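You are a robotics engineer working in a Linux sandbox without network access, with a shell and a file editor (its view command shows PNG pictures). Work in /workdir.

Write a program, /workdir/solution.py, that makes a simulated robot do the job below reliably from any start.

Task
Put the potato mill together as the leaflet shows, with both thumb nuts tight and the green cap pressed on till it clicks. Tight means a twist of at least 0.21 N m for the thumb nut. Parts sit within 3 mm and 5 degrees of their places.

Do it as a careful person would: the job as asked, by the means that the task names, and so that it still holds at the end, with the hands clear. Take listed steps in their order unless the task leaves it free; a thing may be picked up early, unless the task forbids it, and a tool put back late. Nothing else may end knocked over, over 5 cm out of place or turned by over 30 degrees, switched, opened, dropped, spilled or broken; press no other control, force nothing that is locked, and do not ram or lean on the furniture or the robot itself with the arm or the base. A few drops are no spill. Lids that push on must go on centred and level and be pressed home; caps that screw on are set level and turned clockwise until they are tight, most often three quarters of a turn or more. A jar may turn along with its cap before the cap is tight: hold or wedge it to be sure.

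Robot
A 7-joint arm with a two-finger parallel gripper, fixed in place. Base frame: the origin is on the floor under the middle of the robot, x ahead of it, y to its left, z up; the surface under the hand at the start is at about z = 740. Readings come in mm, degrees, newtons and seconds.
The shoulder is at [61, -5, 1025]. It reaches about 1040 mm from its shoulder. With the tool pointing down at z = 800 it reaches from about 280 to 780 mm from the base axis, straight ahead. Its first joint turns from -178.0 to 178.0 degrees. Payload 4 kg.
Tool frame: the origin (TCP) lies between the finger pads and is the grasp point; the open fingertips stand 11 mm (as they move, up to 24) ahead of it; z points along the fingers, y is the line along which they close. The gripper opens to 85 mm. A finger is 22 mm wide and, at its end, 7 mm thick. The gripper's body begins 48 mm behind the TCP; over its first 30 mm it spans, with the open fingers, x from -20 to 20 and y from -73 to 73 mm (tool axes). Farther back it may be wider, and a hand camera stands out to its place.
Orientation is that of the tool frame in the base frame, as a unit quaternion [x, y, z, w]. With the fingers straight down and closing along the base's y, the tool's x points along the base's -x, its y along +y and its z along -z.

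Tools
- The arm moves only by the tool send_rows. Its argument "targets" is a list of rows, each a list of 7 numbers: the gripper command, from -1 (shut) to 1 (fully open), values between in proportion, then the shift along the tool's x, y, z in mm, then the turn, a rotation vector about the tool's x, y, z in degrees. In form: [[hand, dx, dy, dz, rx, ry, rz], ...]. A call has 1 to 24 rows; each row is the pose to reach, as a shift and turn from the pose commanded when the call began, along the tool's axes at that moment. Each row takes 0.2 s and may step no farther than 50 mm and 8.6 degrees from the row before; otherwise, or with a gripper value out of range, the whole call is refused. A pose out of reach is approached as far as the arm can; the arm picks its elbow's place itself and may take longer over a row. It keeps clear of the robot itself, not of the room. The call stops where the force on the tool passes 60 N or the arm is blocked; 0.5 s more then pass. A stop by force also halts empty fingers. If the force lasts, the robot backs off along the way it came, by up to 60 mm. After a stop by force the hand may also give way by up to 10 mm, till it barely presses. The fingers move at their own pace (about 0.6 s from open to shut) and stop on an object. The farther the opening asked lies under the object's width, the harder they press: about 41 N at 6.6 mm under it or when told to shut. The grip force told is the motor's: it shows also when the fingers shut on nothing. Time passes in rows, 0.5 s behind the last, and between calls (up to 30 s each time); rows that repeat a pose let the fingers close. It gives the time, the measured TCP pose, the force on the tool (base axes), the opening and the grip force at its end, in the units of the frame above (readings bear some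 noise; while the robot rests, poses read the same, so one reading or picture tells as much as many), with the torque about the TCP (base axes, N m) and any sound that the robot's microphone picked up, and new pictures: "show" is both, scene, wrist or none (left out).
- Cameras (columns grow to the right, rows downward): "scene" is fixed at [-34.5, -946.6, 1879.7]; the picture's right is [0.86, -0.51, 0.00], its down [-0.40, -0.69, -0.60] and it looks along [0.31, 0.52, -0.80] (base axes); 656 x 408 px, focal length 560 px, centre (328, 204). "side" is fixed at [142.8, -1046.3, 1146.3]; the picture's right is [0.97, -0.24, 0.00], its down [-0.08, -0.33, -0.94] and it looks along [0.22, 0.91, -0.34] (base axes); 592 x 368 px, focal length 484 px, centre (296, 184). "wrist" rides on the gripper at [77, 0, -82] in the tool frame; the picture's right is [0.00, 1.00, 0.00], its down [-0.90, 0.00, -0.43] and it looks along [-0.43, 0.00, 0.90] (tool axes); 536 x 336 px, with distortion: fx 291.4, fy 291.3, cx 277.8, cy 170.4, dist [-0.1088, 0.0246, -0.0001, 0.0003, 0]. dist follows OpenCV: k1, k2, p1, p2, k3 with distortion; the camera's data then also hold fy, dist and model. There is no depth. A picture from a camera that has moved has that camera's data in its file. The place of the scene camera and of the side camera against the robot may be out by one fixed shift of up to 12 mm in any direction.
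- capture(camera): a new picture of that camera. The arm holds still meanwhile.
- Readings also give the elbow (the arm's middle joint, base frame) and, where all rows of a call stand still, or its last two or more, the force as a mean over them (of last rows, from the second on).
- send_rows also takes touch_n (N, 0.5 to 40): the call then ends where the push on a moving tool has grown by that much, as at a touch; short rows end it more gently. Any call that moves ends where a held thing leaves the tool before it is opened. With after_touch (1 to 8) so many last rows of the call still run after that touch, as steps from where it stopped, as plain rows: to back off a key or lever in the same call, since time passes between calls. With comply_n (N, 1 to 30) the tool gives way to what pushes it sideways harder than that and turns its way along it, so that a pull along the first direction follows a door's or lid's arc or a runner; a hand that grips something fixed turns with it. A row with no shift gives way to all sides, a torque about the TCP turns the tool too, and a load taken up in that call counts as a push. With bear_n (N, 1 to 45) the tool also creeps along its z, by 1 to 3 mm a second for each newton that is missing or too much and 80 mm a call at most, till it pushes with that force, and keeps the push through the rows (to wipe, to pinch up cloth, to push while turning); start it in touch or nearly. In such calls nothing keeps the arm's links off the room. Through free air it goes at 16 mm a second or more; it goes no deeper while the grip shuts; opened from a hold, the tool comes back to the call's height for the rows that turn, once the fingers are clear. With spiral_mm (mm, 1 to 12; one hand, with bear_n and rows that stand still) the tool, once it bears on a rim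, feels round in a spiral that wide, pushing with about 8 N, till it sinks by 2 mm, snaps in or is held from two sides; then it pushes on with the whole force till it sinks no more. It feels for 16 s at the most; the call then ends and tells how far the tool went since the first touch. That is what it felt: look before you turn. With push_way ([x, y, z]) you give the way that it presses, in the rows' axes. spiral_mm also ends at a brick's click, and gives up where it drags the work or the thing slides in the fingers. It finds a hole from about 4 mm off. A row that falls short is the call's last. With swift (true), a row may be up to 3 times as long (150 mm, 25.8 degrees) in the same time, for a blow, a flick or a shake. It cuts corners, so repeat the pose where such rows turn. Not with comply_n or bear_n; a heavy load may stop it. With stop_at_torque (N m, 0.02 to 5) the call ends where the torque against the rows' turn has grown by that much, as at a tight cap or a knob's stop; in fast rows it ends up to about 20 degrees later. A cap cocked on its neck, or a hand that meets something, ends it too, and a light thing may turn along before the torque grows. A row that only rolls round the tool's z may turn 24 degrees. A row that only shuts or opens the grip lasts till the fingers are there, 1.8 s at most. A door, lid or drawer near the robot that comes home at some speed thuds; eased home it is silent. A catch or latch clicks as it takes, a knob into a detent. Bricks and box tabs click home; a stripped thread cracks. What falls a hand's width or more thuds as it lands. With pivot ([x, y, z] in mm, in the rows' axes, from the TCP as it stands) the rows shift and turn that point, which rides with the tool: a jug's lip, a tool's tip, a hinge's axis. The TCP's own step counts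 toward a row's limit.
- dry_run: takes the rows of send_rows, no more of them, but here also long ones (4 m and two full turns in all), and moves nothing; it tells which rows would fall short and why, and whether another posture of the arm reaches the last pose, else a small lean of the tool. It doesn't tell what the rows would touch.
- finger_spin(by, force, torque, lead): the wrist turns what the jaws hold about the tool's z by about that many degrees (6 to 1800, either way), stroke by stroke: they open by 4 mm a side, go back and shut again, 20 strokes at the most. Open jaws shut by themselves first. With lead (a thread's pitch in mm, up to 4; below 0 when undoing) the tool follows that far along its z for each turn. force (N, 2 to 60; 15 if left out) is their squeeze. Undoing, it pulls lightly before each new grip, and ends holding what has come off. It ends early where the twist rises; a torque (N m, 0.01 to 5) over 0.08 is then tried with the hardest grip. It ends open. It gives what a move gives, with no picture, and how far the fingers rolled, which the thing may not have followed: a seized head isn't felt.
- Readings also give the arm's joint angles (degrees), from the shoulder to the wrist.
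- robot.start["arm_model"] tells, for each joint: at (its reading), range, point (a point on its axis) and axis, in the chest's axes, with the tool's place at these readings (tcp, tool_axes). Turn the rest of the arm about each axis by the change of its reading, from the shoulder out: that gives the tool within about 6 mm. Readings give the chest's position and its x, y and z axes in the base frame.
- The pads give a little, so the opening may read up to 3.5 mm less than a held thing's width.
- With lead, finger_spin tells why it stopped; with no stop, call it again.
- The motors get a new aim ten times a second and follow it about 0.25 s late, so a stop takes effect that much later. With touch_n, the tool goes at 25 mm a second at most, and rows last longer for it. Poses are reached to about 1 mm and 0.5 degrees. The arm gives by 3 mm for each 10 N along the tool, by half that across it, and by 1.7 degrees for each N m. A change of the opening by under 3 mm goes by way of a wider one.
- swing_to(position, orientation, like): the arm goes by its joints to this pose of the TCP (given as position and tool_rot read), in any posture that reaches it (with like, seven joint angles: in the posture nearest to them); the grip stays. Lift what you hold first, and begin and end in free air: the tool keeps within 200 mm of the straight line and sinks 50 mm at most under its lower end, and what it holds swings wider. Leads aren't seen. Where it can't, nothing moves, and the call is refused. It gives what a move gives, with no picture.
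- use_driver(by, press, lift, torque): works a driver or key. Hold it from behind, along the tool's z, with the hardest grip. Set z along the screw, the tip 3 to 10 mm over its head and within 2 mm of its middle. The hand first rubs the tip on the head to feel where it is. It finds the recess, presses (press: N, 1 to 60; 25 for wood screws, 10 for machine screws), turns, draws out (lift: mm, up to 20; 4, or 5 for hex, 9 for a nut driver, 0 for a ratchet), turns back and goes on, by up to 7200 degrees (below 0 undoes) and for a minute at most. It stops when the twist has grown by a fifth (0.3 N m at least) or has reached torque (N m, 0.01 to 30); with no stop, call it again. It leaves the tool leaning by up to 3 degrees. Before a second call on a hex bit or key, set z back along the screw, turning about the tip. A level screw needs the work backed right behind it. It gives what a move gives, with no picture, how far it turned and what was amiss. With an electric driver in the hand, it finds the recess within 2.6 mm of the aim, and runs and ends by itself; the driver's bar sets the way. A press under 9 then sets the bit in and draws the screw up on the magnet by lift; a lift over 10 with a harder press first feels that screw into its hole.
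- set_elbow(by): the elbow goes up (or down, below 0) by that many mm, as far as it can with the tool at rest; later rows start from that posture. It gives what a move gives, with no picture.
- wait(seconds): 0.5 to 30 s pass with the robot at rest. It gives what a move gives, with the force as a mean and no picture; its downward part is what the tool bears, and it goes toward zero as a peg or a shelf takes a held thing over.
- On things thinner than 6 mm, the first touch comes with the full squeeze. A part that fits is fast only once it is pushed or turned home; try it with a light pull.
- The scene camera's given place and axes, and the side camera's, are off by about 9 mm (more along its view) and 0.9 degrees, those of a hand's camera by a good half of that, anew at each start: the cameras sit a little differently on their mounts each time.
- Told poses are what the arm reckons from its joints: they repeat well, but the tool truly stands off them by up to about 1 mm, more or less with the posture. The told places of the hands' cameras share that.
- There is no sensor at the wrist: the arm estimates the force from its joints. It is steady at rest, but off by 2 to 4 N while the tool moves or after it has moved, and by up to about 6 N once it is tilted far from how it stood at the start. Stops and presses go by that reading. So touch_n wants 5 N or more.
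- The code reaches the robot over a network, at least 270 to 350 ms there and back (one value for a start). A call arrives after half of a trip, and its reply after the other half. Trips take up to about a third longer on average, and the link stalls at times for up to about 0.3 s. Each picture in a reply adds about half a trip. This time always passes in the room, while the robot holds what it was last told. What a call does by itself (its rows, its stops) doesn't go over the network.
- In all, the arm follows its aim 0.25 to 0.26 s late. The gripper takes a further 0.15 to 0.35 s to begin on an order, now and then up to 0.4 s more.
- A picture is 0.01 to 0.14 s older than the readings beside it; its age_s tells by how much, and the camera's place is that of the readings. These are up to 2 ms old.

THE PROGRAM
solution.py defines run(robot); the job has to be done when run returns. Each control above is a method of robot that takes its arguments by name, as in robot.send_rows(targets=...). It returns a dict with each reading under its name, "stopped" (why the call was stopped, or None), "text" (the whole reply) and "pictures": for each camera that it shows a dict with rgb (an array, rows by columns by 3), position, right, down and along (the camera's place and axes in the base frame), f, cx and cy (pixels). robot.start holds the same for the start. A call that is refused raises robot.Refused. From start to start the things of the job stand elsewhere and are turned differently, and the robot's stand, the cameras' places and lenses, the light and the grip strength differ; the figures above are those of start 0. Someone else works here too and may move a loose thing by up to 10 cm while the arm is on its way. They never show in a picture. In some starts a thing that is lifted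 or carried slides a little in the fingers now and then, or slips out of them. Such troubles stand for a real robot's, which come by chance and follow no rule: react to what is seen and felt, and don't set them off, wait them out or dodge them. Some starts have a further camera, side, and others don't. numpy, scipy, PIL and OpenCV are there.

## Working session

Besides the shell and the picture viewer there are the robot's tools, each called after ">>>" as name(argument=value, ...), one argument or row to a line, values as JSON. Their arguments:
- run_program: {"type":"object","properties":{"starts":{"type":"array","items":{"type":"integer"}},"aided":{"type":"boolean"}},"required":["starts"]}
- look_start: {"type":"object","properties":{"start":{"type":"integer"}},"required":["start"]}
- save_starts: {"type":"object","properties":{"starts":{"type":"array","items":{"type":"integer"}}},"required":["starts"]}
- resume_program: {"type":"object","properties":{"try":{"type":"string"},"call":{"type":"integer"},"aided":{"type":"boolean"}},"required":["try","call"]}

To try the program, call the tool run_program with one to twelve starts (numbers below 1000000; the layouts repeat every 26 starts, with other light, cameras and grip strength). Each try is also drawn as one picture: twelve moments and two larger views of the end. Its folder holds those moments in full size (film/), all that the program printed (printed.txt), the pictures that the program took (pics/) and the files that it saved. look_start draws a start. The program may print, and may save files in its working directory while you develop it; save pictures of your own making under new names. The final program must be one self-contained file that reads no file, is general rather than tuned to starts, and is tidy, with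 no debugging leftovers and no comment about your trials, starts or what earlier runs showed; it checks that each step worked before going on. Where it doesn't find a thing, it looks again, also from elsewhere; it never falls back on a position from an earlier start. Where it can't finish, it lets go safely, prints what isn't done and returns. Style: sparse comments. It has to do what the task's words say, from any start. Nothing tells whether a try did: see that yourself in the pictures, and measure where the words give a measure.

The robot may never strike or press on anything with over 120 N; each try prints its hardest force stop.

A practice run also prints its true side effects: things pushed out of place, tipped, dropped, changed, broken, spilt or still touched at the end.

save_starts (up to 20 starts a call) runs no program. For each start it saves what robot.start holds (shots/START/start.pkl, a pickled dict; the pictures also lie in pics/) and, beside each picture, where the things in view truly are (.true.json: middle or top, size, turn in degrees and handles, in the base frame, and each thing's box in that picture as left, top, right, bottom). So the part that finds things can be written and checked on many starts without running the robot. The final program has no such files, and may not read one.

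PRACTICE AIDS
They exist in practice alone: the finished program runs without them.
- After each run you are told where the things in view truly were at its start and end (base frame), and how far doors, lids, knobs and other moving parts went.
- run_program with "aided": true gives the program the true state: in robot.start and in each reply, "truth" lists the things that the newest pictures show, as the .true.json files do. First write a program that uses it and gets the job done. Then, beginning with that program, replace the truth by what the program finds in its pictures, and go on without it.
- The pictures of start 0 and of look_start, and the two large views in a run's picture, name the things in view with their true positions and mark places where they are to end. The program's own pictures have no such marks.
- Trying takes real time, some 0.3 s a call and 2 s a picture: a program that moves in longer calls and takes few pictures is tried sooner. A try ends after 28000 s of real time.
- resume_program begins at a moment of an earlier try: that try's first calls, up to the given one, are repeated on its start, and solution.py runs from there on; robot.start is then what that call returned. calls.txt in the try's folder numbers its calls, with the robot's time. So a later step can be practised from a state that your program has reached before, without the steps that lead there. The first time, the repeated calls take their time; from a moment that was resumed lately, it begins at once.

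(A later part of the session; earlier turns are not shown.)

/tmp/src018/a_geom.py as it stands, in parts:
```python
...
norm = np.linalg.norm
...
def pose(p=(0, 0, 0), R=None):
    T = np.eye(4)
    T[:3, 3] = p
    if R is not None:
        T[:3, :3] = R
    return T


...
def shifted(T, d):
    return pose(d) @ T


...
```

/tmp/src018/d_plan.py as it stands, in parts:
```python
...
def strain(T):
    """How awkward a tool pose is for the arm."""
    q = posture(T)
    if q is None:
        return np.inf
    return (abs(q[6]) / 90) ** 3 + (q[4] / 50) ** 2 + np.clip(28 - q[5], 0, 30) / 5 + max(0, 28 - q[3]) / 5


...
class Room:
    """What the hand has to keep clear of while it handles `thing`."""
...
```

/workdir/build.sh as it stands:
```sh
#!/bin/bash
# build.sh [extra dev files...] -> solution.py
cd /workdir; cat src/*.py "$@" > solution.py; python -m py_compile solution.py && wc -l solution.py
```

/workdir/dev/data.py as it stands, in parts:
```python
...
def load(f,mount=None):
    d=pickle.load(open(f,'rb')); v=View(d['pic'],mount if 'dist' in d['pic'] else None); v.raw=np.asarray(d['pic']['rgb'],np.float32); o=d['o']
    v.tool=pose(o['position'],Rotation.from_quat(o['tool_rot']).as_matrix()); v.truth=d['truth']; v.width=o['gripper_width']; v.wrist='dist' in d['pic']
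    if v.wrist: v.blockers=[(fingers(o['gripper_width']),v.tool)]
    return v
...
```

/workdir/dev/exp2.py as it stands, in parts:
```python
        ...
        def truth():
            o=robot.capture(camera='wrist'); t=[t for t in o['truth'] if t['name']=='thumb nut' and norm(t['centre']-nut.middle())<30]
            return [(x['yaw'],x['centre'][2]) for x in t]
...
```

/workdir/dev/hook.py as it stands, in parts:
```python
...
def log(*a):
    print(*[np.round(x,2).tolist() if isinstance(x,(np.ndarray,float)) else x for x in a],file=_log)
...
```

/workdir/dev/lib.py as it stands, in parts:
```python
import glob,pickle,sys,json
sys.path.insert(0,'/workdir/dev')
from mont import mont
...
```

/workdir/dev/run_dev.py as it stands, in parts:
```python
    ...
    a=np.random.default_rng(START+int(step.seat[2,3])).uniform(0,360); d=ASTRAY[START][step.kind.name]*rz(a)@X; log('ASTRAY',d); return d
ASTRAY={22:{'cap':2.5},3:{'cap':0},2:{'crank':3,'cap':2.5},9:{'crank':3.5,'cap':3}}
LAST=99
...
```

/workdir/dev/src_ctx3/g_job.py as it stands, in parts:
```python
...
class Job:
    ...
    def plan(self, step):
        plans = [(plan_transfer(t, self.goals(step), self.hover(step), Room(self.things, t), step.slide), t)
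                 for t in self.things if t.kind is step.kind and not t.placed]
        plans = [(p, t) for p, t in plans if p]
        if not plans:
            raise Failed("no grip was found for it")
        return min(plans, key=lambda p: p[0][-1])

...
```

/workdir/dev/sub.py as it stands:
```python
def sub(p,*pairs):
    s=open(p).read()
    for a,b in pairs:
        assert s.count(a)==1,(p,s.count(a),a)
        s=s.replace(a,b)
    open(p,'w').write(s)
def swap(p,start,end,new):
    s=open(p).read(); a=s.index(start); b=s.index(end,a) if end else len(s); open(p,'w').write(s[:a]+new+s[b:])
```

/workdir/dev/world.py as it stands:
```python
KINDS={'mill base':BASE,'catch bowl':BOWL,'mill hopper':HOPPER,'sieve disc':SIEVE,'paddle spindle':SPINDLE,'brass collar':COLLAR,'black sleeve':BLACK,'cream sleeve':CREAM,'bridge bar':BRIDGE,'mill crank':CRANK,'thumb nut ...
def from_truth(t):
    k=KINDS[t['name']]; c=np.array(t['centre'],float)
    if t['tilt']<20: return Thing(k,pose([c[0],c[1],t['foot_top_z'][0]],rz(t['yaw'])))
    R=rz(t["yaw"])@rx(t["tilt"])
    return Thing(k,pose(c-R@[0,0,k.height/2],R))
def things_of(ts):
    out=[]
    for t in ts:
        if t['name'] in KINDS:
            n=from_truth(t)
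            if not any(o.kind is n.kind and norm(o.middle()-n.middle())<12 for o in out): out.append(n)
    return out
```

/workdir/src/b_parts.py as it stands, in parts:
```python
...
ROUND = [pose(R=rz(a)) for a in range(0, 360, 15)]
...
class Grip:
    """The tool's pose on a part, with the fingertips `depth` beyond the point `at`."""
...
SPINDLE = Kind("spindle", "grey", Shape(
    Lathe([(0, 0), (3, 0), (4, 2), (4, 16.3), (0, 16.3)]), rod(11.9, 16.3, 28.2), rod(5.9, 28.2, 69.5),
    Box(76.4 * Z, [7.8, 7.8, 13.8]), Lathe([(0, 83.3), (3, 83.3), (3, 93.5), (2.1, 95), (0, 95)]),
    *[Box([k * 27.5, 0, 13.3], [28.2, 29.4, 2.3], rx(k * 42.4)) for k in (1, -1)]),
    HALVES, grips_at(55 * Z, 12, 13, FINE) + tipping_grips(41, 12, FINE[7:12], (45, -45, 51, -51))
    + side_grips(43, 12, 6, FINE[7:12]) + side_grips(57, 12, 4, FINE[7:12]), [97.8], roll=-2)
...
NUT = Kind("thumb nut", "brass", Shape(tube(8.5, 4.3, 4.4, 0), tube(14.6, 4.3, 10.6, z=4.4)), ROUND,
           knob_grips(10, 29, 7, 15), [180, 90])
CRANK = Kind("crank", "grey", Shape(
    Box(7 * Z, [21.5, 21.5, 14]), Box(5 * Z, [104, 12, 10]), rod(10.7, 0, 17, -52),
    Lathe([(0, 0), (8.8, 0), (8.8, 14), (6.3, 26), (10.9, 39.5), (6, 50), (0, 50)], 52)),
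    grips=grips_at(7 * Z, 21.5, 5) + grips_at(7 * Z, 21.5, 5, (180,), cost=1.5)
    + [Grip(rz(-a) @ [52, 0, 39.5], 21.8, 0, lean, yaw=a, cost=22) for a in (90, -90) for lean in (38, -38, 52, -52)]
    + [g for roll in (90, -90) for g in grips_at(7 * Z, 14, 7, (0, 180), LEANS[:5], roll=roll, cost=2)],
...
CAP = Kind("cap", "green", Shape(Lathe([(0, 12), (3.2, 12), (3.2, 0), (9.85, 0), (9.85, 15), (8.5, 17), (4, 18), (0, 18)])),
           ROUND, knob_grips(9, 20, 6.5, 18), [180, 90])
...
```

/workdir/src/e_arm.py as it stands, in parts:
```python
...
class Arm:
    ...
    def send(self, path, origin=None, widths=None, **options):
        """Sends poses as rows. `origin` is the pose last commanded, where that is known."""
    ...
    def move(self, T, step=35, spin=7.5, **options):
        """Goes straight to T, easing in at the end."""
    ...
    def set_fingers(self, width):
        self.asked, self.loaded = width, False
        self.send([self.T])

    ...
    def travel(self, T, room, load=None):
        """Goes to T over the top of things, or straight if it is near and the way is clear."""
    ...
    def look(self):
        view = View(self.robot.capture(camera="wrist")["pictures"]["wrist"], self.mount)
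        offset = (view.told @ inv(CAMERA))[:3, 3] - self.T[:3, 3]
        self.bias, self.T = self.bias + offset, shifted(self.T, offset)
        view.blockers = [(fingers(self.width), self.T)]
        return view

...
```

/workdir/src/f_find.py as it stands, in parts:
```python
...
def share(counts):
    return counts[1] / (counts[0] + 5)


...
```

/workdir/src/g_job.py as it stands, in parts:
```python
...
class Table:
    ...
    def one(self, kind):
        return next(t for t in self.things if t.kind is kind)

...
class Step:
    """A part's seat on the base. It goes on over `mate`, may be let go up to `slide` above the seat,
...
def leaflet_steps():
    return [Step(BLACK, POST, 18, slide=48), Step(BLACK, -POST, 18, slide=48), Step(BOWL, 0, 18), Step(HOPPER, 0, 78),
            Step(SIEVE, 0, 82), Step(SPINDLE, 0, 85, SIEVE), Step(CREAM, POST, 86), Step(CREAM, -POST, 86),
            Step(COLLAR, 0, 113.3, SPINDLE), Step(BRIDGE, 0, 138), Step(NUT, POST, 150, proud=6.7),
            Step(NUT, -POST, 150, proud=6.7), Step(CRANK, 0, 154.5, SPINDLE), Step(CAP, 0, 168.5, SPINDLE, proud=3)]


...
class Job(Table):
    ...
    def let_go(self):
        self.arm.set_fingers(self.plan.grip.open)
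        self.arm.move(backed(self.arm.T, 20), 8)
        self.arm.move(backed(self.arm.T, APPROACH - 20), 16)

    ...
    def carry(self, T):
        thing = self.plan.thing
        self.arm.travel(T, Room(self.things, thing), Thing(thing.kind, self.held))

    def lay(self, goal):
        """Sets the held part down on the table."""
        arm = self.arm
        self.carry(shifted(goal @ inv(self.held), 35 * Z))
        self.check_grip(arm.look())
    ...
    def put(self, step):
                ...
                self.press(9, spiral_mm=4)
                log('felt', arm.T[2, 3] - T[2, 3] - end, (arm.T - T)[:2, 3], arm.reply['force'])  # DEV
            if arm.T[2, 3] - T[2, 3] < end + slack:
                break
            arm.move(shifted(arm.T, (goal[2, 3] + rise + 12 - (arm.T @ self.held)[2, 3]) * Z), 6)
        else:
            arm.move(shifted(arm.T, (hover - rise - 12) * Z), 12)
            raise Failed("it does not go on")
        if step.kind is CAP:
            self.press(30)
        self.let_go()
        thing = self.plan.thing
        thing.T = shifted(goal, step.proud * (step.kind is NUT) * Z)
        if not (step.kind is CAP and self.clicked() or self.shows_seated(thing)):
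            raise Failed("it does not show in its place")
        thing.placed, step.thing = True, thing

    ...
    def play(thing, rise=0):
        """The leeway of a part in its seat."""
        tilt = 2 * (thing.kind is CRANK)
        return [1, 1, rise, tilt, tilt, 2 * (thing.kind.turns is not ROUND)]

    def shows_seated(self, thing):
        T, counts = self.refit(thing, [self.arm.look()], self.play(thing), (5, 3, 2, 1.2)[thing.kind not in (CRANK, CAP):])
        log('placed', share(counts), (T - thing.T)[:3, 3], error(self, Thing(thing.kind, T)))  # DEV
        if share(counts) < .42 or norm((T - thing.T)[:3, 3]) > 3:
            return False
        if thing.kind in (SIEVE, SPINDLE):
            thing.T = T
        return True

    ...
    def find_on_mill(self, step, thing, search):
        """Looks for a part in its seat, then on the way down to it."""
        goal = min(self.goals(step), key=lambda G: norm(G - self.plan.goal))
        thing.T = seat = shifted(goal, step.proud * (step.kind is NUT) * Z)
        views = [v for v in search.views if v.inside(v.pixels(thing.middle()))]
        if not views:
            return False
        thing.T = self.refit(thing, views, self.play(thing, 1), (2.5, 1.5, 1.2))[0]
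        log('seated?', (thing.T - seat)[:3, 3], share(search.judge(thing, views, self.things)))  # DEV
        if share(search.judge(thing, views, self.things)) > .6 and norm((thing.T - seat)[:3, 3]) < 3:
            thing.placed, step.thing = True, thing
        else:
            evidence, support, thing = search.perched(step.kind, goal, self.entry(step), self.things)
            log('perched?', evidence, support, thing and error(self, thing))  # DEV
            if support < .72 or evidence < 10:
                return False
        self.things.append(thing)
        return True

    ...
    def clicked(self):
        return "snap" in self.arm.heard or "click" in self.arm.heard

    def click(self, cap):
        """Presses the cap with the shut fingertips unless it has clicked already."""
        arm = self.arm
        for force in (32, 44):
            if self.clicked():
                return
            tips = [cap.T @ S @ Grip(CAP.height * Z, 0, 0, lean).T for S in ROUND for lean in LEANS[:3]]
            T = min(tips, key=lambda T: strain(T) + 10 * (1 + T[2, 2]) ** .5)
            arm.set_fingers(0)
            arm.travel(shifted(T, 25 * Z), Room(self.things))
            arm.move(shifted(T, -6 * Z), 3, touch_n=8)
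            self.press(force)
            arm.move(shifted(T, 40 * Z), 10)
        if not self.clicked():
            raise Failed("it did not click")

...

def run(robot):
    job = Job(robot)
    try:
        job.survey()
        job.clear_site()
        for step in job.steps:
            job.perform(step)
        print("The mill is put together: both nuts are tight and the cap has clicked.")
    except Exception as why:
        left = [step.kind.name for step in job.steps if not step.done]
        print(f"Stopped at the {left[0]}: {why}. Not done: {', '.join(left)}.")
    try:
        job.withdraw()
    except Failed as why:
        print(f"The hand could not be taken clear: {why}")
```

```bash
cd /workdir; grep -v capture runs/019_start22/log.txt | cut -c1-420 | sed -E 's/ q \[[^]]*\]//' | grep -vE '^  #[0-9]+ (swing_to|send_rows \{.n.:)' 
```

```text
restored /workdir/runs/018_start22/state0368.pkl
===== crank 0 844
plan [('crank', 24, 6)] 0
pick crank lean 24.0 cost 6.27 support 0.87 moved 0.56 TRUE-est [-0.6, 0.8, 0.0] c [571, 645, 765] yaw -154.0/-154 tilt 0/0.0
  #6 send_rows {'touch_n': 9, 'n': 9, 'to': [-0.2, -0.3, -0.2, 28.3, -0.3, -0.0, -0.1]} t 857.1 p [561.2, 640.0, 769.1] F [0, 0, 0] w 35.5  
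width 21.8 21.5
in hand 0.78 0.87 shift [-1.35, 0.53, 1.79] turn [0.1, 0.04, 0.02] TRUE-est [-2.3, 1.0, 2.3] c [151, 490, 967] yaw -92.0/-92 tilt 0/0.2
mate [107, 69] [0.41, -0.34, 0.0] [0.52, -0.53, 0.54] TRUE-est [-1.7, 0.7, -0.2] c [121, 490, 872] yaw 89.0/89 tilt 1/0.7
in hand 0.9 0.9 shift [-0.2, 0.2, 0.24] turn [0.1, -0.01, -0.01] TRUE-est [-1.8, 1.1, 2.4] c [120, 490, 959] yaw -91.0/-91 tilt 0/0.1
mate [53, 37] [0.3, 0.14, 0.0] [0.14, 0.18, -1.05] TRUE-est [-2.2, 0.7, -0.2] c [121, 490, 872] yaw 89.0/88 tilt 1/0.8
  #16 send_rows {'touch_n': 10, 'n': 8, 'to': [-1.0, -4.6, 0.3, 9.8, 0.1, 0.1, -0.1]} t 875.9 p [121.0, 479.9, 944.7] F [-1, 1, 0] w 21.8  
  #17 send_rows {'touch_n': 18, 'n': 4, 'to': [-1.0, -5.2, -0.4, 11.7, 0.1, 0.1, -0.1]} t 877.7 p [120.9, 479.8, 930.9] F [-1, -2, -2] w 21.8  
  #18 send_rows {'touch_n': 12, 'n': 4, 'to': [-1.0, -1.9, -0.2, 4.6, -0.0, 0.0, 0.4]} t 879.4 p [120.5, 479.9, 927.3] F [-1, -2, 0] w 21.8  
down left 1.39 rise 25.5 [-0.19, -0.03] [-0.9, -2.1, -0.2]
placed 0.83 [0.1, -0.91, 0.0] TRUE-est [-2.1, 1.1, -0.2] c [121, 488, 919] yaw -93.0/-92 tilt 5/2.8
===== cap 22 884
plan [('cap', 0, 3)] 0
pick cap lean 0.0 cost 3.25 support 0.7 moved 0.29 TRUE-est [-1.0, 0.8, 0.0] c [266, 432, 749] yaw -157.0/-165 tilt 0/0.0
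  #28 send_rows {'touch_n': 9, 'n': 8, 'to': [-0.2, 0.1, 0.1, 27.9, 0.1, 0.0, 0.4]} t 897.5 p [265.9, 432.3, 767.8] F [-1, 0, 2] w 33.5  
width 19.5 20
in hand 0.7 0.7 shift [-0.01, 0.26, -0.03] turn [-0.04, 0.02, 0.0] TRUE-est [-1.9, 0.1, -0.2] c [121, 467, 950] yaw -83.0/-91 tilt 0/0.5
mate [52, 41] [-0.03, -0.22, 0.0] [0.13, -0.24, -1.12] TRUE-est [-1.9, 0.0, -0.2] c [121, 489, 872] yaw 87.0/87 tilt 0/1.0
in hand 0.7 0.7 shift [-0.03, 0.05, 0.01] turn [-0.04, 0.02, 0.0] TRUE-est [-2.1, -0.1, 0.5] c [121, 488, 941] yaw -83.0/-91 tilt 0/0.3
mate [53, 45] [0.56, 0.06, 0.0] [0.08, -0.3, 1.13] TRUE-est [-2.3, 0.0, -0.2] c [121, 489, 872] yaw 87.0/88 tilt 0/1.2
ASTRAY [-2.45, -0.49, 0.0]
  #38 send_rows {'touch_n': 10, 'n': 8, 'to': [-1.0, -0.4, -0.0, 11.1, -0.0, 0.3, 0.3]} t 917.3 p [118.6, 488.2, 940.3] F [-1, 1, 0] w 19.5  
  #39 send_rows {'touch_n': 12, 'n': 2, 'to': [-1.0, 0.2, 0.2, 1.6, -0.0, -0.4, -0.2]} t 918.5 p [119.0, 488.0, 938.7] F [-1, 1, 1] w 19.5  
down left -0.04 rise 11.5 [0.15, -0.42] [-1.2, 0.9, 1.3]
  #40 send_rows {'bear_n': 30, 'push_way': [0.0013683169701267444, -0.004254766637036446, 0.9999900122848897], 'n': 8, 'to': [-1.0, 0.0, 0.0, 0.0, 0.0, 0.0, 0.0]} t 921.0 p [120.0, 490.7, 932.0] F [0, -5, 31] w 19.5  heard: snap
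DONE
end0 [(' base', [120.0, 490.0, 821.0], 0, [740.0, 902.0]), ('indle', [120.0, 488.0, 872.0], 1, [824.0, 920.0]), ('crank', [121.0, 487.0, 919.0], 5, [889.0, 949.0]), ('d cap', [120.0, 488.0, 918.0], 1, [909.0, 927.0]), ('indle', [121.0, 489.0, 872.0], 0, [825.0, 920.0]), ('crank', [121.0, 488.0, 919.0], 5, [889.0, 949.0]), ('d cap', [121.0, 488.0, 941.0], 0, [932.0, 950.0]), ('d cap', [121.0, 467.0, 950.0], 0, [941.0,
  #45 wait {'seconds': 20} t 947.5 p [119.0, 488.1, 973.9] F [-1, 0, -1] w 34.3  
end1 [(' base', [120.0, 490.0, 821.0], 0, [740.0, 902.0]), ('indle', [120.0, 488.0, 872.0], 1, [824.0, 920.0]), ('crank', [121.0, 487.0, 919.0], 5, [889.0, 949.0]), ('d cap', [120.0, 488.0, 918.0], 1, [909.0, 927.0])]
real 110.13 cpu 4.04 sim 949.8
```

```bash
cd /workdir && python - <<'E'
import pickle,glob,re
for r in ['018_start%d'%s for s in (2,3,9,10,17,21)]+['013_start%d'%s for s in (10,12,14,20,23,24)]+['011_start1','011_start6','019_start22']:
    L=open(f'runs/{r}/log.txt').read().split('\n')
    i=[k for k,l in enumerate(L) if 'snap' in l]
    if not i: print(r,'no snap'); continue
    i=i[0]; n=int(L[i].split()[0][1:]); P=lambda l:(re.search(r' p (\[.*?\]) F (\[.*?\])',l).groups())
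    prev=[l for l in L[:i] if ' p [' in l][-1]
    lean=[l for l in L[:i] if l.startswith('pick cap')][-1].split('lean ')[1].split()[0]
    F=[f for f in sorted(glob.glob(f'runs/{r}/p0*.pkl')) if int(f[-8:-4])>n]
    out=[]
    for f in (F[0],F[-1]):
        d=pickle.load(open(f,'rb')); out.append([(t['name'][-4:],t['tilt'],t['foot_top_z']) for t in d['truth'] if t['name'] in('mill crank','end cap','paddle spindle')])
    print(r,lean,P(prev)[0],P(L[i]),out[0],[o[1] for o in out[1]] if len(F)>1 else '')
E
```

```text
018_start2 12.0 [563.2, 453.2, 940.5] ('[564.7, 454.1, 937.2]', '[-3, -6, 29]') [('ndle', 1, [824.0, 920.0]), ('rank', 5, [889.0, 949.0]), (' cap', 1, [909.0, 927.0])] 
018_start3 0.0 [261.1, 552.7, 939.4] ('[261.6, 554.9, 932.0]', '[-3, -2, 30]') [('ndle', 2, [823.0, 922.0]), ('rank', 5, [889.0, 949.0]), (' cap', 3, [908.0, 927.0])] [2, 5, 3]
018_start9 -12.0 [111.8, 602.3, 939.8] ('[112.2, 604.5, 932.7]', '[-1, -1, 28]') [('ndle', 1, [824.0, 921.0]), ('rank', 1, [893.0, 945.0]), (' cap', 1, [909.0, 927.0])] 
018_start10 -12.0 [189.5, 487.1, 940.5] ('[189.4, 489.6, 930.4]', '[-2, -3, 29]') [('ndle', 1, [824.0, 920.0]), ('rank', 2, [892.0, 946.0]), (' cap', 2, [908.0, 927.0])] 
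018_start17 12.0 [173.0, 651.3, 940.4] ('[173.4, 652.8, 933.1]', '[0, -5, 29]') [('ndle', 1, [824.0, 921.0]), ('rank', 3, [891.0, 947.0]), (' cap', 1, [909.0, 927.0])] 
018_start21 -12.0 [-12.6, 531.2, 940.3] ('[-13.0, 533.6, 932.8]', '[1, -3, 30]') [('ndle', 2, [824.0, 921.0]), ('rank', 3, [891.0, 948.0]), (' cap', 2, [909.0, 927.0])] Traceback (most recent call last):
  File "<stdin>", line 11, in <module>
IndexError: list index out of range
```

```bash
cd /workdir; head -5 runs/019_start22/calls.txt | cut -c1-150; grep -n -m3 -i 'resum' runs/019_start22/calls.txt | cut -c1-200; wc -l runs/019_start22/calls.txt; sed -n '388,392p' runs/019_start22/calls.txt | cut -c1-150; ls runs/019_start22 | grep state
cat > dev/exp3.py <<'E'

RUN=int(os.getcwd().split('/')[-1][:3]); ASTRAY={}
def tell(job,tag):
    a=job.arm; a.robot.truth=[]; n=a.robot.n; a.robot.n=100+n; a.look(); a.robot.n=n+1
    log(tag,[(t['name'][-5:],t['centre'],t['tilt'],t['foot_top_z']) for t in a.robot.truth if t['name'] in('mill crank','end cap','paddle spindle','bridge bar')])
def after(job):
    a=job.arm; tell(job,'end0'); a.robot.wait(seconds=30); tell(job,'end1')
    crank=job.one(CRANK); cap=job.one(CAP)
    for what,at,force in (('cap',cap.T@pose(18*Z),45),('boss',crank.T@pose([-52,0,19]),5)):
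        T=min([at@S@Grip(0*Z,0,0,0).T for S in ROUND],key=lambda T:strain(T)+5*(abs(T[:3,0]@crank.T[:3,0])>.3)); a.set_fingers(0)
        a.travel(shifted(T,45*Z),Room(job.things)); a.move(shifted(T,8*Z),10)
        if what=='cap': a.move(shifted(T,-6*Z),3,touch_n=8); job.press(force)
        else: a.move(shifted(T,-2.5*Z),1.5,touch_n=8)
        a.move(shifted(T,50*Z),10); tell(job,what); a.robot.wait(seconds=10); tell(job,what+'+10')
_press=Job.press
def press(self,force,**o):
    a=self.arm; v=RUN%3
    if force!=30 or v==2: return _press(self,force,**o)
    if v==0: return _press(self,45)
    T=a.T; a.send([shifted(T,-13*Z)]*4)
Job.press=press
E
./build.sh dev/hook.py dev/world.py dev/run_dev.py dev/exp3.py
```

```text
1 1.5 s send_rows
2 3.4 s send_rows
3 8.1 s swing_to
4 8.5 s capture
5 11.6 s swing_to
415 runs/019_start22/calls.txt
388 882.5 s send_rows
389 884.1 s send_rows
390 884.5 s capture
391 886.7 s send_rows
392 890.8 s swing_to
state0000.pkl
state0022.pkl
1809 solution.py
```

>>> resume_program(
  try="019_start22",
  call=390,
  aided=true,
)

```text
start 22: the program ran to its end; ended at 1008 s after 42 calls; force stops 0; side effects: none; picture: runs/020_start22/film.png
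truly, at the start (base frame, mm): mill base middle [120.0, 490.0, 821.0], turned -91.0 degrees; catch bowl middle [-36.0, 422.0, 766.0], turned 80.0 degrees; mill hopper middle [-154.0, 646.0, 766.0], turned -14.0 degrees; sieve disc middle [529.0, 332.0, 749.0], turned -3.0 degrees; paddle spindle middle [315.0, 315.0, 788.0], turned 100.0 degrees; brass collar middle [504.0, 419.0, 752.0], turned -124.0 degrees; black sleeve middle [269.0, 385.0, 770.0], turned 178.0 degrees; cream sleeve middle [357.0, 395.0, 766.0], turned -2.0 degrees; black sleeve middle [454.0, 352.0, 770.0], turned 171.0 degrees; cream sleeve middle [405.0, 270.0, 766.0], turned 2.0 degrees; bridge bar middle [160.0, 330.0, 746.0], turned -1.0 degrees; mill crank middle [571.0, 645.0, 765.0], turned -154.0 degrees; thumb nut middle [205.0, 271.0, 747.0], turned -47.0 degrees; thumb nut middle [627.0, 557.0, 747.0], turned 129.0 degrees; end cap middle [266.0, 432.0, 749.0], turned -157.0 degrees; leaflet middle [224.0, 760.0, 873.0], turned 2.0 degrees
truly, at the end (base frame, mm): mill base middle [120.0, 490.0, 821.0], turned -91.0 degrees; catch bowl middle [121.0, 490.0, 784.0], turned 35.0 degrees; mill hopper middle [121.0, 490.0, 844.0], turned -91.0 degrees; sieve disc middle [120.0, 490.0, 831.0], turned 53.0 degrees; paddle spindle middle [120.0, 490.0, 872.0], turned 104.0 degrees; brass collar middle [121.0, 489.0, 865.0], turned -96.0 degrees; black sleeve middle [118.0, 396.0, 788.0], turned -162.0 degrees; cream sleeve middle [121.0, 583.0, 852.0], turned 9.0 degrees; black sleeve middle [121.0, 584.0, 788.0], turned -155.0 degrees; cream sleeve middle [118.0, 396.0, 852.0], turned -13.0 degrees; bridge bar middle [120.0, 489.0, 884.0], turned 89.0 degrees; mill crank middle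 [154.0, 468.0, 841.0], turned -77.0 degrees; thumb nut middle [122.0, 584.0, 897.0], turned -42.0 degrees; thumb nut middle [119.0, 396.0, 897.0], turned 133.0 degrees; end cap middle [120.0, 490.0, 918.0], turned -70.0 degrees; leaflet middle [224.0, 760.0, 873.0], turned 2.0 degrees
done
```

```bash
cd /workdir && grep -v capture runs/020_start22/log.txt | cut -c1-330 | sed -E 's/ q \[[^]]*\]//; s/.push_way.: \[[^]]*\], //' | grep -vE '^  #[0-9]+ (swing_to|send_rows \{.n.:)' | tail -24
```

```text
  #6 send_rows {'touch_n': 9, 'n': 9, 'to': [-0.2, 0.5, -0.9, 28.0, 0.1, 0.0, 0.1]} t 897.8 p [265.4, 432.4, 767.4] F [0, -1, 1] w 33.5  
width 19.5 20
in hand 0.65 0.65 shift [-0.21, 0.3, -0.28] turn [-0.02, 0.05, -0.0] TRUE-est [-1.7, 0.2, 0.1] c [121, 467, 951] yaw -83.0/-91 tilt 0/0.2
mate [39, 34] [-0.44, -0.07, 0.0] [0.07, -0.25, 0.19] TRUE-est [-2.5, 0.8, -0.2] c [120, 490, 872] yaw 103.0/88 tilt 1/0.9
in hand 0.69 0.69 shift [-0.15, 0.17, 0.01] turn [-0.04, 0.03, -0.0] TRUE-est [-1.8, 0.3, -0.1] c [120, 489, 940] yaw -83.0/-91 tilt 0/0.2
mate [49, 40] [0.19, -0.19, 0.0] [-0.01, -0.12, 0.65] TRUE-est [-2.6, 1.0, -0.2] c [120, 490, 872] yaw 103.0/89 tilt 1/0.9
  #16 send_rows {'touch_n': 10, 'n': 9, 'to': [-1.0, 0.0, -0.5, 11.6, 0.3, 0.2, -0.0]} t 917.5 p [120.6, 488.8, 939.9] F [-2, 0, 1] w 19.5  
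  #17 send_rows {'touch_n': 12, 'n': 2, 'to': [-1.0, 0.5, -0.0, 1.5, -0.2, -0.2, -0.0]} t 918.8 p [120.5, 489.5, 938.7] F [-1, 0, 1] w 19.5  
down left 0.34 rise 11.5 [-0.07, 0.25] [-0.9, 0.2, 1.1]
  #18 send_rows {'bear_n': 30, 'n': 8, 'to': [-1.0, 0.0, 0.0, 0.0, 0.0, 0.0, 0.0]} t 921.2 p [120.9, 492.0, 926.1] F [-1, -2, 24] w 19.5  heard: snap
DONE
end0 [('indle', [120.0, 490.0, 872.0], 0, [825.0, 920.0]), ('e bar', [120.0, 489.0, 884.0], 0, [878.0, 890.0]), ('crank', [154.0, 468.0, 841.0], 155, [792.0, 890.0]), ('d cap', [120.0, 490.0, 918.0], 0, [909.0, 927.0])]
  #23 wait {'seconds': 30} t 957.8 p [120.9, 489.4, 971.8] F [-1, 0, -1] w 33.5  
end1 [('indle', [120.0, 490.0, 872.0], 0, [825.0, 920.0]), ('e bar', [120.0, 489.0, 884.0], 0, [878.0, 890.0]), ('crank', [154.0, 468.0, 841.0], 155, [792.0, 890.0]), ('d cap', [120.0, 490.0, 918.0], 0, [909.0, 927.0])]
  #28 send_rows {'touch_n': 8, 'n': 6, 'to': [-1.0, -0.5, 0.0, 13.9, -0.1, -0.0, 0.1]} t 968.4 p [120.8, 488.8, 951.0] F [-1, -1, 1] w 0.0 stopped in row 6: the force on the tool changed by as much as was asked; the commanded pose now lies on the row's line, as far along as the tool got 
  #29 send_rows {'bear_n': 45, 'n': 8, 'to': [-1.0, 0.0, 0.0, 0.0, 0.0, 0.0, 0.0]} t 970.9 p [121.1, 488.9, 950.2] F [-2, -14, 44] w 0.0  
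cap [('indle', [120.0, 490.0, 872.0], 0, [825.0, 920.0]), ('e bar', [120.0, 489.0, 884.0], 0, [878.0, 890.0]), ('crank', [154.0, 468.0, 841.0], 155, [792.0, 890.0]), ('d cap', [120.0, 490.0, 918.0], 0, [909.0, 927.0])]
  #32 wait {'seconds': 10} t 984.5 p [121.0, 489.5, 974.8] F [0, 0, -1] w 0.0  
cap+10 [('indle', [120.0, 490.0, 872.0], 0, [825.0, 920.0]), ('e bar', [120.0, 489.0, 884.0], 0, [878.0, 890.0]), ('crank', [154.0, 468.0, 841.0], 155, [792.0, 890.0]), ('d cap', [120.0, 490.0, 918.0], 0, [909.0, 927.0])]
  #37 send_rows {'touch_n': 8, 'n': 8, 'to': [-1.0, -0.1, -0.0, 10.1, -0.3, -0.2, -0.3]} t 991.9 p [124.3, 541.4, 936.0] F [-2, 0, 1] w 0.0  
boss [('indle', [120.0, 490.0, 872.0], 0, [825.0, 920.0]), ('e bar', [120.0, 489.0, 884.0], 0, [878.0, 890.0]), ('crank', [154.0, 468.0, 841.0], 155, [792.0, 890.0]), ('d cap', [120.0, 490.0, 918.0], 0, [909.0, 927.0])]
  #40 wait {'seconds': 10} t 1005.6 p [123.3, 540.4, 988.8] F [-1, -1, -1] w 0.0  
boss+10 [('indle', [120.0, 490.0, 872.0], 0, [825.0, 920.0]), ('e bar', [120.0, 489.0, 884.0], 0, [878.0, 890.0]), ('crank', [154.0, 468.0, 841.0], 155, [792.0, 890.0]), ('d cap', [120.0, 490.0, 918.0], 0, [909.0, 927.0])]
real 123.43 cpu 2.78 sim 1007.9
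```

View /workdir/runs/020_start22/film.png

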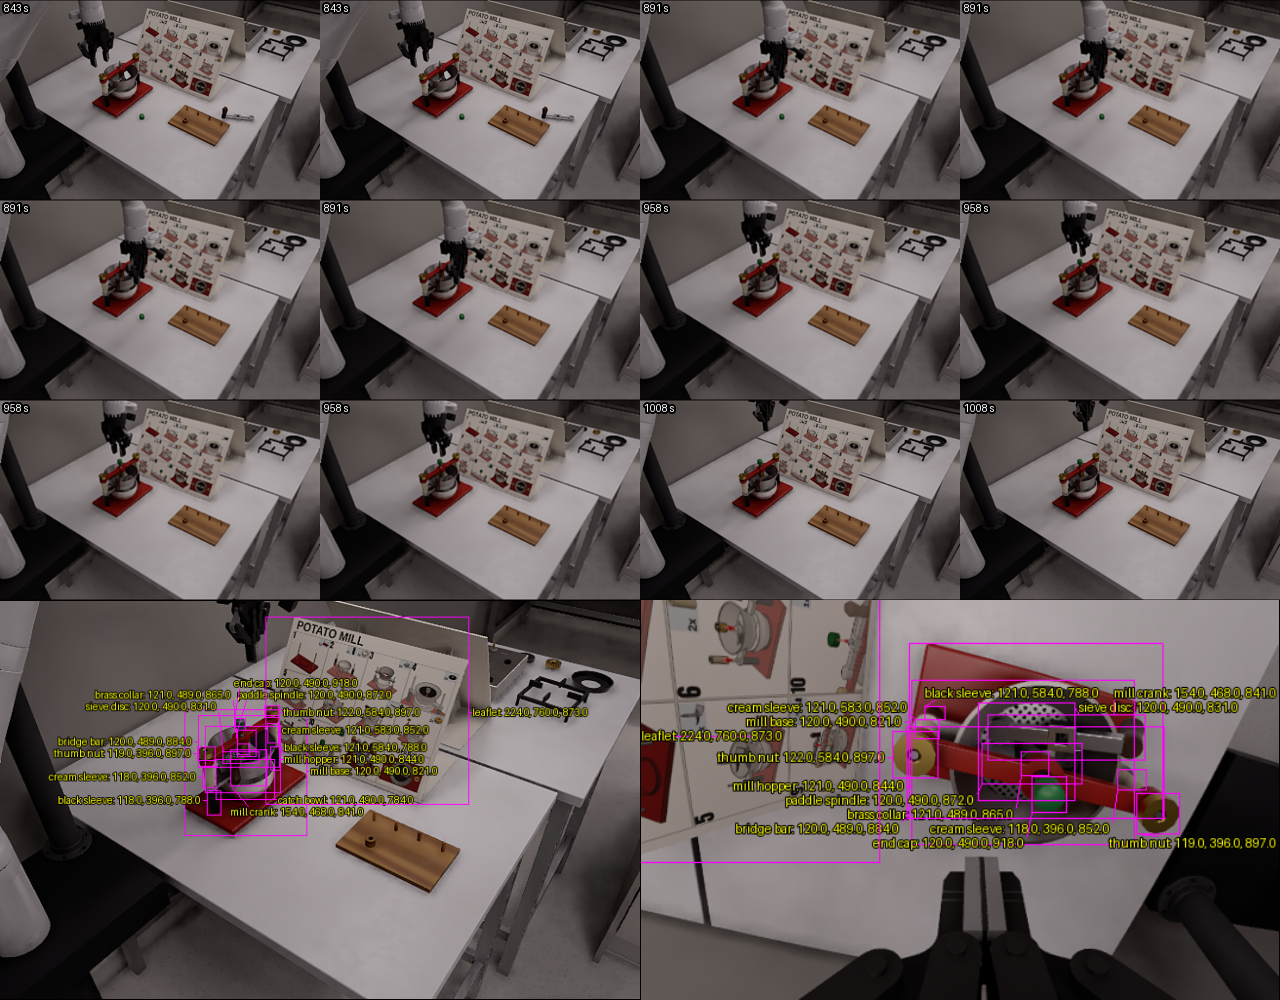

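```bash
cd /workdir && python - <<'E'
import pickle,glob
for f in sorted(glob.glob('runs/020_start22/p0*.pkl'))[:3]:
    d=pickle.load(open(f,'rb')); print(f[-9:],[(t['name'],t['centre'],t['yaw'],t['tilt']) for t in d['truth'] if t['name'] in('mill crank','paddle spindle')])
E
head -8 runs/020_start22/log.txt | cut -c1-200; diff <(sed -n '369,391p' runs/019_start22/calls.txt) <(sed -n '369,391p' runs/020_start22/calls.txt) | head -30
```

```text
p0004.pkl [('paddle spindle', [120.0, 490.0, 872.0], 103.0, 1), ('mill crank', [154.0, 468.0, 841.0], -77.0, 155)]
p0012.pkl [('paddle spindle', [120.0, 490.0, 872.0], 103.0, 1), ('mill crank', [154.0, 468.0, 841.0], -77.0, 155)]
p0014.pkl [('paddle spindle', [120.0, 490.0, 872.0], 103.0, 1), ('mill crank', [154.0, 468.0, 841.0], -77.0, 155)]
restored /workdir/runs/019_start22/state0022.pkl
===== cap 0 885
plan [('cap', 0, 3)] 0
  #1 send_rows {'n': 1, 'to': [-0.2, 0.0, 0.0, 0.0, 0.0, 0.0, 0.0]} t 887.1 p [119.5, 455.5, 989.5] F [-1, 0, -2] w 33.5 q [79, 9, -2, 113, -4, 34, 10]  
  #2 swing_to {} t 891.2 p [265.4, 432.0, 941.7] F [-2, 1, 1] w 33.5 q [65, 28, 1, 89, -1, 62, -49]  
  #3 send_rows {'n': 5, 'to': [-0.2, -0.1, 0.2, 114.0, -0.1, -0.1, -0.1]} t 893.2 p [265.4, 432.3, 826.8] F [-1, 0, 1] w 33.5 q [65, 38, 1, 97, -1, 45, -49]  
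  #4 capture wrist
pick cap lean 0.0 cost 3.25 support 0.72 moved 0.21 TRUE-est [-1.0, 0.7, 0.0] c [266, 432, 749] yaw -157.0/-165 tilt 0/0.0
16,23c16,23
< 384 875.9 s send_rows
< 385 877.7 s send_rows
< 386 879.4 s send_rows
< 387 880.8 s send_rows
< 388 882.5 s send_rows
< 389 884.1 s send_rows
< 390 884.5 s capture
< 391 886.7 s send_rows
---
> 384 875.7 s send_rows
> 385 877.3 s send_rows
> 386 879.0 s send_rows
> 387 881.2 s send_rows
> 388 882.8 s send_rows
> 389 884.4 s send_rows
> 390 884.8 s capture
> 391 887.1 s send_rows
```

>>> resume_program(
  try="018_start22",
  call=368,
  aided=true,
)

```text
start 22: the program ran to its end; ended at 1011 s after 65 calls; force stops 0; side effects: none; picture: runs/021_start22/film.png
truly, at the start (base frame, mm): mill base middle [120.0, 490.0, 821.0], turned -91.0 degrees; catch bowl middle [-36.0, 422.0, 766.0], turned 80.0 degrees; mill hopper middle [-154.0, 646.0, 766.0], turned -14.0 degrees; sieve disc middle [529.0, 332.0, 749.0], turned -3.0 degrees; paddle spindle middle [315.0, 315.0, 788.0], turned 100.0 degrees; brass collar middle [504.0, 419.0, 752.0], turned -124.0 degrees; black sleeve middle [269.0, 385.0, 770.0], turned 178.0 degrees; cream sleeve middle [357.0, 395.0, 766.0], turned -2.0 degrees; black sleeve middle [454.0, 352.0, 770.0], turned 171.0 degrees; cream sleeve middle [405.0, 270.0, 766.0], turned 2.0 degrees; bridge bar middle [160.0, 330.0, 746.0], turned -1.0 degrees; mill crank middle [571.0, 645.0, 765.0], turned -154.0 degrees; thumb nut middle [205.0, 271.0, 747.0], turned -47.0 degrees; thumb nut middle [627.0, 557.0, 747.0], turned 129.0 degrees; end cap middle [266.0, 432.0, 749.0], turned -157.0 degrees; leaflet middle [224.0, 760.0, 873.0], turned 2.0 degrees
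truly, at the end (base frame, mm): mill base middle [120.0, 490.0, 821.0], turned -91.0 degrees; catch bowl middle [121.0, 490.0, 784.0], turned 35.0 degrees; mill hopper middle [121.0, 490.0, 844.0], turned -91.0 degrees; sieve disc middle [120.0, 489.0, 831.0], turned 52.0 degrees; paddle spindle middle [120.0, 488.0, 872.0], turned 88.0 degrees; brass collar middle [120.0, 488.0, 865.0], turned -110.0 degrees; black sleeve middle [118.0, 396.0, 788.0], turned -162.0 degrees; cream sleeve middle [121.0, 583.0, 852.0], turned 9.0 degrees; black sleeve middle [121.0, 584.0, 788.0], turned -155.0 degrees; cream sleeve middle [118.0, 396.0, 852.0], turned -13.0 degrees; bridge bar middle [120.0, 489.0, 884.0], turned 89.0 degrees; mill crank middle [120.0, 487.0, 919.0], turned -92.0 degrees; thumb nut middle [122.0, 584.0, 897.0], turned -42.0 degrees; thumb nut middle [119.0, 396.0, 897.0], turned 133.0 degrees; end cap middle [120.0, 488.0, 918.0], turned -74.0 degrees; leaflet middle [224.0, 760.0, 873.0], turned 2.0 degrees
done
```

```bash
cd /workdir; grep -E '^(down|felt|placed|TROUBLE|end|cap|boss)|snap|spiral' runs/021_start22/log.txt | cut -c1-330 | sed -E 's/ q \[[^]]*\]//; s/.push_way.: \[[^]]*\], //'
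```

```text
down left 0.81 rise 25.5 [-0.41, -0.48] [-1.0, -2.3, -1.3]
placed 0.67 [-0.54, -1.17, 0.0] TRUE-est [-2.1, -0.4, -0.2] c [120, 487, 919] yaw -92.0/-92 tilt 5/0.6
down left -0.52 rise 11.5 [0.49, 0.35] [-2.4, 0.2, -0.2]
  #40 send_rows {'bear_n': 45, 'n': 8, 'to': [-1.0, 0.0, 0.0, 0.0, 0.0, 0.0, 0.0]} t 922.2 p [120.8, 491.0, 931.8] F [-3, -7, 45] w 19.5  heard: snap
end0 [('indle', [121.0, 488.0, 872.0], 0, [825.0, 920.0]), ('e bar', [120.0, 489.0, 884.0], 0, [878.0, 890.0]), ('crank', [121.0, 487.0, 919.0], 5, [889.0, 949.0]), ('d cap', [121.0, 488.0, 919.0], 0, [910.0, 928.0])]
end1 [('indle', [121.0, 488.0, 872.0], 0, [825.0, 920.0]), ('e bar', [120.0, 489.0, 884.0], 0, [878.0, 890.0]), ('crank', [121.0, 487.0, 919.0], 5, [889.0, 949.0]), ('d cap', [121.0, 488.0, 919.0], 0, [910.0, 928.0])]
  #52 send_rows {'bear_n': 45, 'n': 8, 'to': [-1.0, 0.0, 0.0, 0.0, 0.0, 0.0, 0.0]} t 973.9 p [121.3, 489.9, 950.4] F [-2, -10, 47] w 0.0  heard: snap
cap [('indle', [120.0, 488.0, 872.0], 0, [825.0, 920.0]), ('e bar', [120.0, 489.0, 884.0], 0, [878.0, 890.0]), ('crank', [120.0, 487.0, 919.0], 4, [890.0, 949.0]), ('d cap', [120.0, 488.0, 918.0], 0, [909.0, 927.0])]
cap+10 [('indle', [120.0, 488.0, 872.0], 0, [825.0, 920.0]), ('e bar', [120.0, 489.0, 884.0], 0, [878.0, 890.0]), ('crank', [120.0, 487.0, 919.0], 4, [890.0, 949.0]), ('d cap', [120.0, 488.0, 918.0], 0, [909.0, 927.0])]
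boss [('indle', [120.0, 488.0, 872.0], 0, [825.0, 920.0]), ('e bar', [120.0, 489.0, 884.0], 0, [878.0, 890.0]), ('crank', [120.0, 487.0, 919.0], 4, [889.0, 949.0]), ('d cap', [120.0, 488.0, 918.0], 0, [909.0, 927.0])]
boss+10 [('indle', [120.0, 488.0, 872.0], 0, [825.0, 920.0]), ('e bar', [120.0, 489.0, 884.0], 0, [878.0, 890.0]), ('crank', [120.0, 487.0, 919.0], 4, [889.0, 949.0]), ('d cap', [120.0, 488.0, 918.0], 0, [909.0, 927.0])]
```

```bash
cd /workdir && grep -A22 '^  #38 ' runs/021_start22/log.txt | grep -v '^end\|^cap' | cut -c1-260 | sed -E 's/ q \[[^]]*\]//; s/.push_way.: \[[^]]*\], //'; grep -A5 '^  #40 ' runs/019_start22/log.txt | cut -c1-260 | sed -E 's/ q \[[^]]*\]//; s/.push_way.: \[[^]]*\], //'; grep -h -c snap runs/01[138]_*/log.txt | tr '\n' ' '; grep -h 'heard' runs/01[138]_*/log.txt | sed 's/.*heard/heard/' | cut -c1-60 | sort | uniq -c
```

```text
  #38 send_rows {'touch_n': 10, 'n': 9, 'to': [-1.0, 0.9, 0.4, 12.1, 0.1, -0.4, -0.1]} t 918.5 p [120.7, 488.2, 939.9] F [-2, 1, 1] w 19.5  
  #39 send_rows {'touch_n': 12, 'n': 2, 'to': [-1.0, 0.2, 0.4, 1.4, -0.0, 0.4, -0.1]} t 919.8 p [121.6, 488.7, 938.0] F [-2, 0, 0] w 19.5  
down left -0.52 rise 11.5 [0.49, 0.35] [-2.4, 0.2, -0.2]
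  #40 send_rows {'bear_n': 45, 'n': 8, 'to': [-1.0, 0.0, 0.0, 0.0, 0.0, 0.0, 0.0]} t 922.2 p [120.8, 491.0, 931.8] F [-3, -7, 45] w 19.5  heard: snap
  #41 send_rows {'n': 1, 'to': [-0.2, 0.0, 0.0, 0.0, 0.0, 0.0, 0.0]} t 924.6 p [120.8, 491.8, 933.1] F [-2, 0, -1] w 33.9  heard: pop
  #42 send_rows {'n': 4, 'to': [-0.2, 0.0, 0.0, -20.0, 0.0, 0.0, 0.0]} t 926.2 p [122.1, 488.5, 925.3] F [0, 0, -1] w 33.9  
  #43 send_rows {'n': 4, 'to': [-0.2, 0.0, 0.0, -40.0, 0.0, 0.0, 0.0]} t 927.8 p [121.8, 488.9, 965.2] F [-1, 0, -2] w 33.9  
DONE
  #144 capture wrist
  #45 wait {'seconds': 30} t 959.2 p [121.8, 488.8, 964.8] F [-1, -1, -1] w 33.9  
  #146 capture wrist
  #47 send_rows {'n': 1, 'to': [-1.0, 0.0, 0.0, 0.0, 0.0, 0.0, 0.0]} t 961.3 p [121.8, 488.8, 964.8] F [-1, -1, 0] w 0.0  
  #48 send_rows {'n': 2, 'to': [-1.0, -0.0, -0.0, -11.3, 0.0, 0.0, 0.0]} t 962.6 p [121.9, 488.5, 976.3] F [-1, 0, -2] w 0.0  
  #49 swing_to {} t 967.5 p [121.1, 488.2, 996.1] F [-1, 1, -1] w 0.0  
  #50 send_rows {'n': 5, 'to': [-1.0, 0.3, 0.6, 36.8, -0.1, 0.2, 0.1]} t 969.5 p [121.9, 487.1, 959.4] F [-1, 0, 1] w 0.0  
  #51 send_rows {'touch_n': 8, 'n': 6, 'to': [-1.0, -0.4, -0.8, 14.1, 0.2, -0.1, 0.0]} t 971.5 p [121.4, 488.3, 952.2] F [-1, 0, 1] w 0.0 stopped in row 6: the force on the tool changed by as much as was asked; the commanded pose 
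  #52 send_rows {'bear_n': 45, 'n': 8, 'to': [-1.0, 0.0, 0.0, 0.0, 0.0, 0.0, 0.0]} t 973.9 p [121.3, 489.9, 950.4] F [-2, -10, 47] w 0.0  heard: snap
  #53 send_rows {'n': 7, 'to': [-1.0, 0.0, 1.1, -51.0, -1.1, -0.6, 0.1]} t 976.1 p [121.6, 486.9, 974.8] F [0, 0, -3] w 0.0  
  #154 capture wrist
  #55 wait {'seconds': 10} t 987.6 p [121.5, 486.9, 974.4] F [0, 0, -2] w 0.0  
  #40 send_rows {'bear_n': 30, 'n': 8, 'to': [-1.0, 0.0, 0.0, 0.0, 0.0, 0.0, 0.0]} t 921.0 p [120.0, 490.7, 932.0] F [0, -5, 31] w 19.5  heard: snap
  #41 send_rows {'n': 1, 'to': [-0.2, 0.0, 0.0, 0.0, 0.0, 0.0, 0.0]} t 922.9 p [119.7, 491.7, 930.8] F [-2, 0, 0] w 34.3  
  #42 send_rows {'n': 4, 'to': [-0.2, 0.0, 0.0, -20.0, 0.0, 0.0, 0.0]} t 924.6 p [118.6, 488.3, 934.1] F [0, -1, -2] w 34.3  
  #43 send_rows {'n': 4, 'to': [-0.2, 0.0, -0.0, -40.0, 0.0, 0.0, 0.0]} t 926.2 p [119.1, 488.1, 974.3] F [0, 0, 0] w 34.3  
DONE
  #44 capture wrist
0 1 1 1 1 1 0 0 0 1 1 1 0 0 0 1 0 1 0 0 1 1 0 0 1 0 1       1 heard: pop
     14 heard: snap
      8 heard: thud
      2 heard: thud | stopped: the held thing left the tool; the com
      1 heard: thud | stops so far: 4, the hardest at 70 N
      2 heard: thud, thud
      1 heard: thud, thud | stopped: the held thing left the tool; t
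      1 heard: thud, thud, thud
```

```bash
cd /workdir; cat > /tmp/e4.py <<'E'
import sys; sys.path.insert(0,'/workdir/dev')
from sub import *
sub('src/g_job.py',
('''        if step.kind is CAP:
            self.press(30)
        self.let_go()
        thing = self.plan.thing
        thing.T = shifted(goal, step.proud * (step.kind is NUT) * Z)
        if not (step.kind is CAP and self.clicked() or self.shows_seated(thing)):
''','''        thing = self.plan.thing
        thing.T = shifted(goal, np.r_[(arm.T - T)[:2, 3] / 2, step.proud])
        self.let_go()
        if step.kind is CAP:
            self.click(thing)
        elif not self.shows_seated(thing):
'''),
("self.play(thing), (5, 3, 2, 1.2)[thing.kind not in (CRANK, CAP):])","self.play(thing), (4.5, 3, 2, 1.2))"),
("if share(counts) < .42 or norm((T - thing.T)[:3, 3]) > 3:","if share(counts) < .42 or norm((T - thing.T)[:3, 3]) > 3.5:"),
("thing.T = seat = shifted(goal, step.proud * (step.kind is NUT) * Z)","thing.T = seat = shifted(goal, step.proud * Z)"),
("Step(CAP, 0, 168.5, SPINDLE, proud=3)","Step(CAP, 0, 168.5, SPINDLE, proud=2.5)"),
('''        return "snap" in self.arm.heard or "click" in self.arm.heard
''','''        return max(map(self.arm.heard.rfind, ("snap", "click"))) > self.arm.heard.rfind("pop")
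'''),
("        for force in (32, 44):\n","        for force in (26, 34, 44):\n"),
('''            arm.move(shifted(T, -6 * Z), 3, touch_n=8)
            self.press(force)
            arm.move(shifted(T, 40 * Z), 10)
''','''            if arm.move(shifted(T, -6 * Z), 2.5, touch_n=8):
                self.press(force)
            arm.move(shifted(arm.T, 60 * Z), 10)
'''))
sub('dev/run_dev.py',("ASTRAY={22:{'cap':2.5},","ASTRAY={22:{'cap':4,'crank':3.5},"))
swap('dev/run_dev.py','def after(job)','def run(robot)','''def after(job):
    a=job.arm; a.robot.truth=[]; a.look()
    log('END',[(t['name'][-5:],t['centre'],t['tilt']) for t in a.robot.truth[:20] if t['name'] in('mill crank','end cap','paddle spindle','mill base')][:4])
''')
E
python /tmp/e4.py && ./build.sh dev/hook.py dev/world.py dev/run_dev.py
```

```text
1786 solution.py
```

>>> resume_program(
  try="018_start22",
  call=368,
  aided=true,
)

```text
start 22: the program ran to its end; ended at 960 s after 55 calls; force stops 0; side effects: none; picture: runs/022_start22/film.png
truly, at the start (base frame, mm): mill base middle [120.0, 490.0, 821.0], turned -91.0 degrees; catch bowl middle [-36.0, 422.0, 766.0], turned 80.0 degrees; mill hopper middle [-154.0, 646.0, 766.0], turned -14.0 degrees; sieve disc middle [529.0, 332.0, 749.0], turned -3.0 degrees; paddle spindle middle [315.0, 315.0, 788.0], turned 100.0 degrees; brass collar middle [504.0, 419.0, 752.0], turned -124.0 degrees; black sleeve middle [269.0, 385.0, 770.0], turned 178.0 degrees; cream sleeve middle [357.0, 395.0, 766.0], turned -2.0 degrees; black sleeve middle [454.0, 352.0, 770.0], turned 171.0 degrees; cream sleeve middle [405.0, 270.0, 766.0], turned 2.0 degrees; bridge bar middle [160.0, 330.0, 746.0], turned -1.0 degrees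; mill crank middle [571.0, 645.0, 765.0], turned -154.0 degrees; thumb nut middle [205.0, 271.0, 747.0], turned -47.0 degrees; thumb nut middle [627.0, 557.0, 747.0], turned 129.0 degrees; end cap middle [266.0, 432.0, 749.0], turned -157.0 degrees; leaflet middle [224.0, 760.0, 873.0], turned 2.0 degrees
truly, at the end (base frame, mm): mill base middle [120.0, 490.0, 821.0], turned -91.0 degrees; catch bowl middle [121.0, 490.0, 784.0], turned 35.0 degrees; mill hopper middle [121.0, 490.0, 844.0], turned -91.0 degrees; sieve disc middle [121.0, 491.0, 831.0], turned 53.0 degrees; paddle spindle middle [121.0, 490.0, 872.0], turned 90.0 degrees; brass collar middle [121.0, 490.0, 865.0], turned -108.0 degrees; black sleeve middle [118.0, 396.0, 788.0], turned -162.0 degrees; cream sleeve middle [121.0, 583.0, 852.0], turned 9.0 degrees; black sleeve middle [121.0, 584.0, 788.0], turned -155.0 degrees; cream sleeve middle [118.0, 396.0, 852.0], turned -13.0 degrees; bridge bar middle [120.0, 489.0, 884.0], turned 89.0 degrees; mill crank middle [121.0, 488.0, 919.0], turned -90.0 degrees; thumb nut middle [122.0, 584.0, 897.0], turned -42.0 degrees; thumb nut middle [119.0, 396.0, 897.0], turned 133.0 degrees; end cap middle [121.0, 488.0, 918.0], turned 157.0 degrees; leaflet middle [224.0, 760.0, 873.0], turned 2.0 degrees
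done
```

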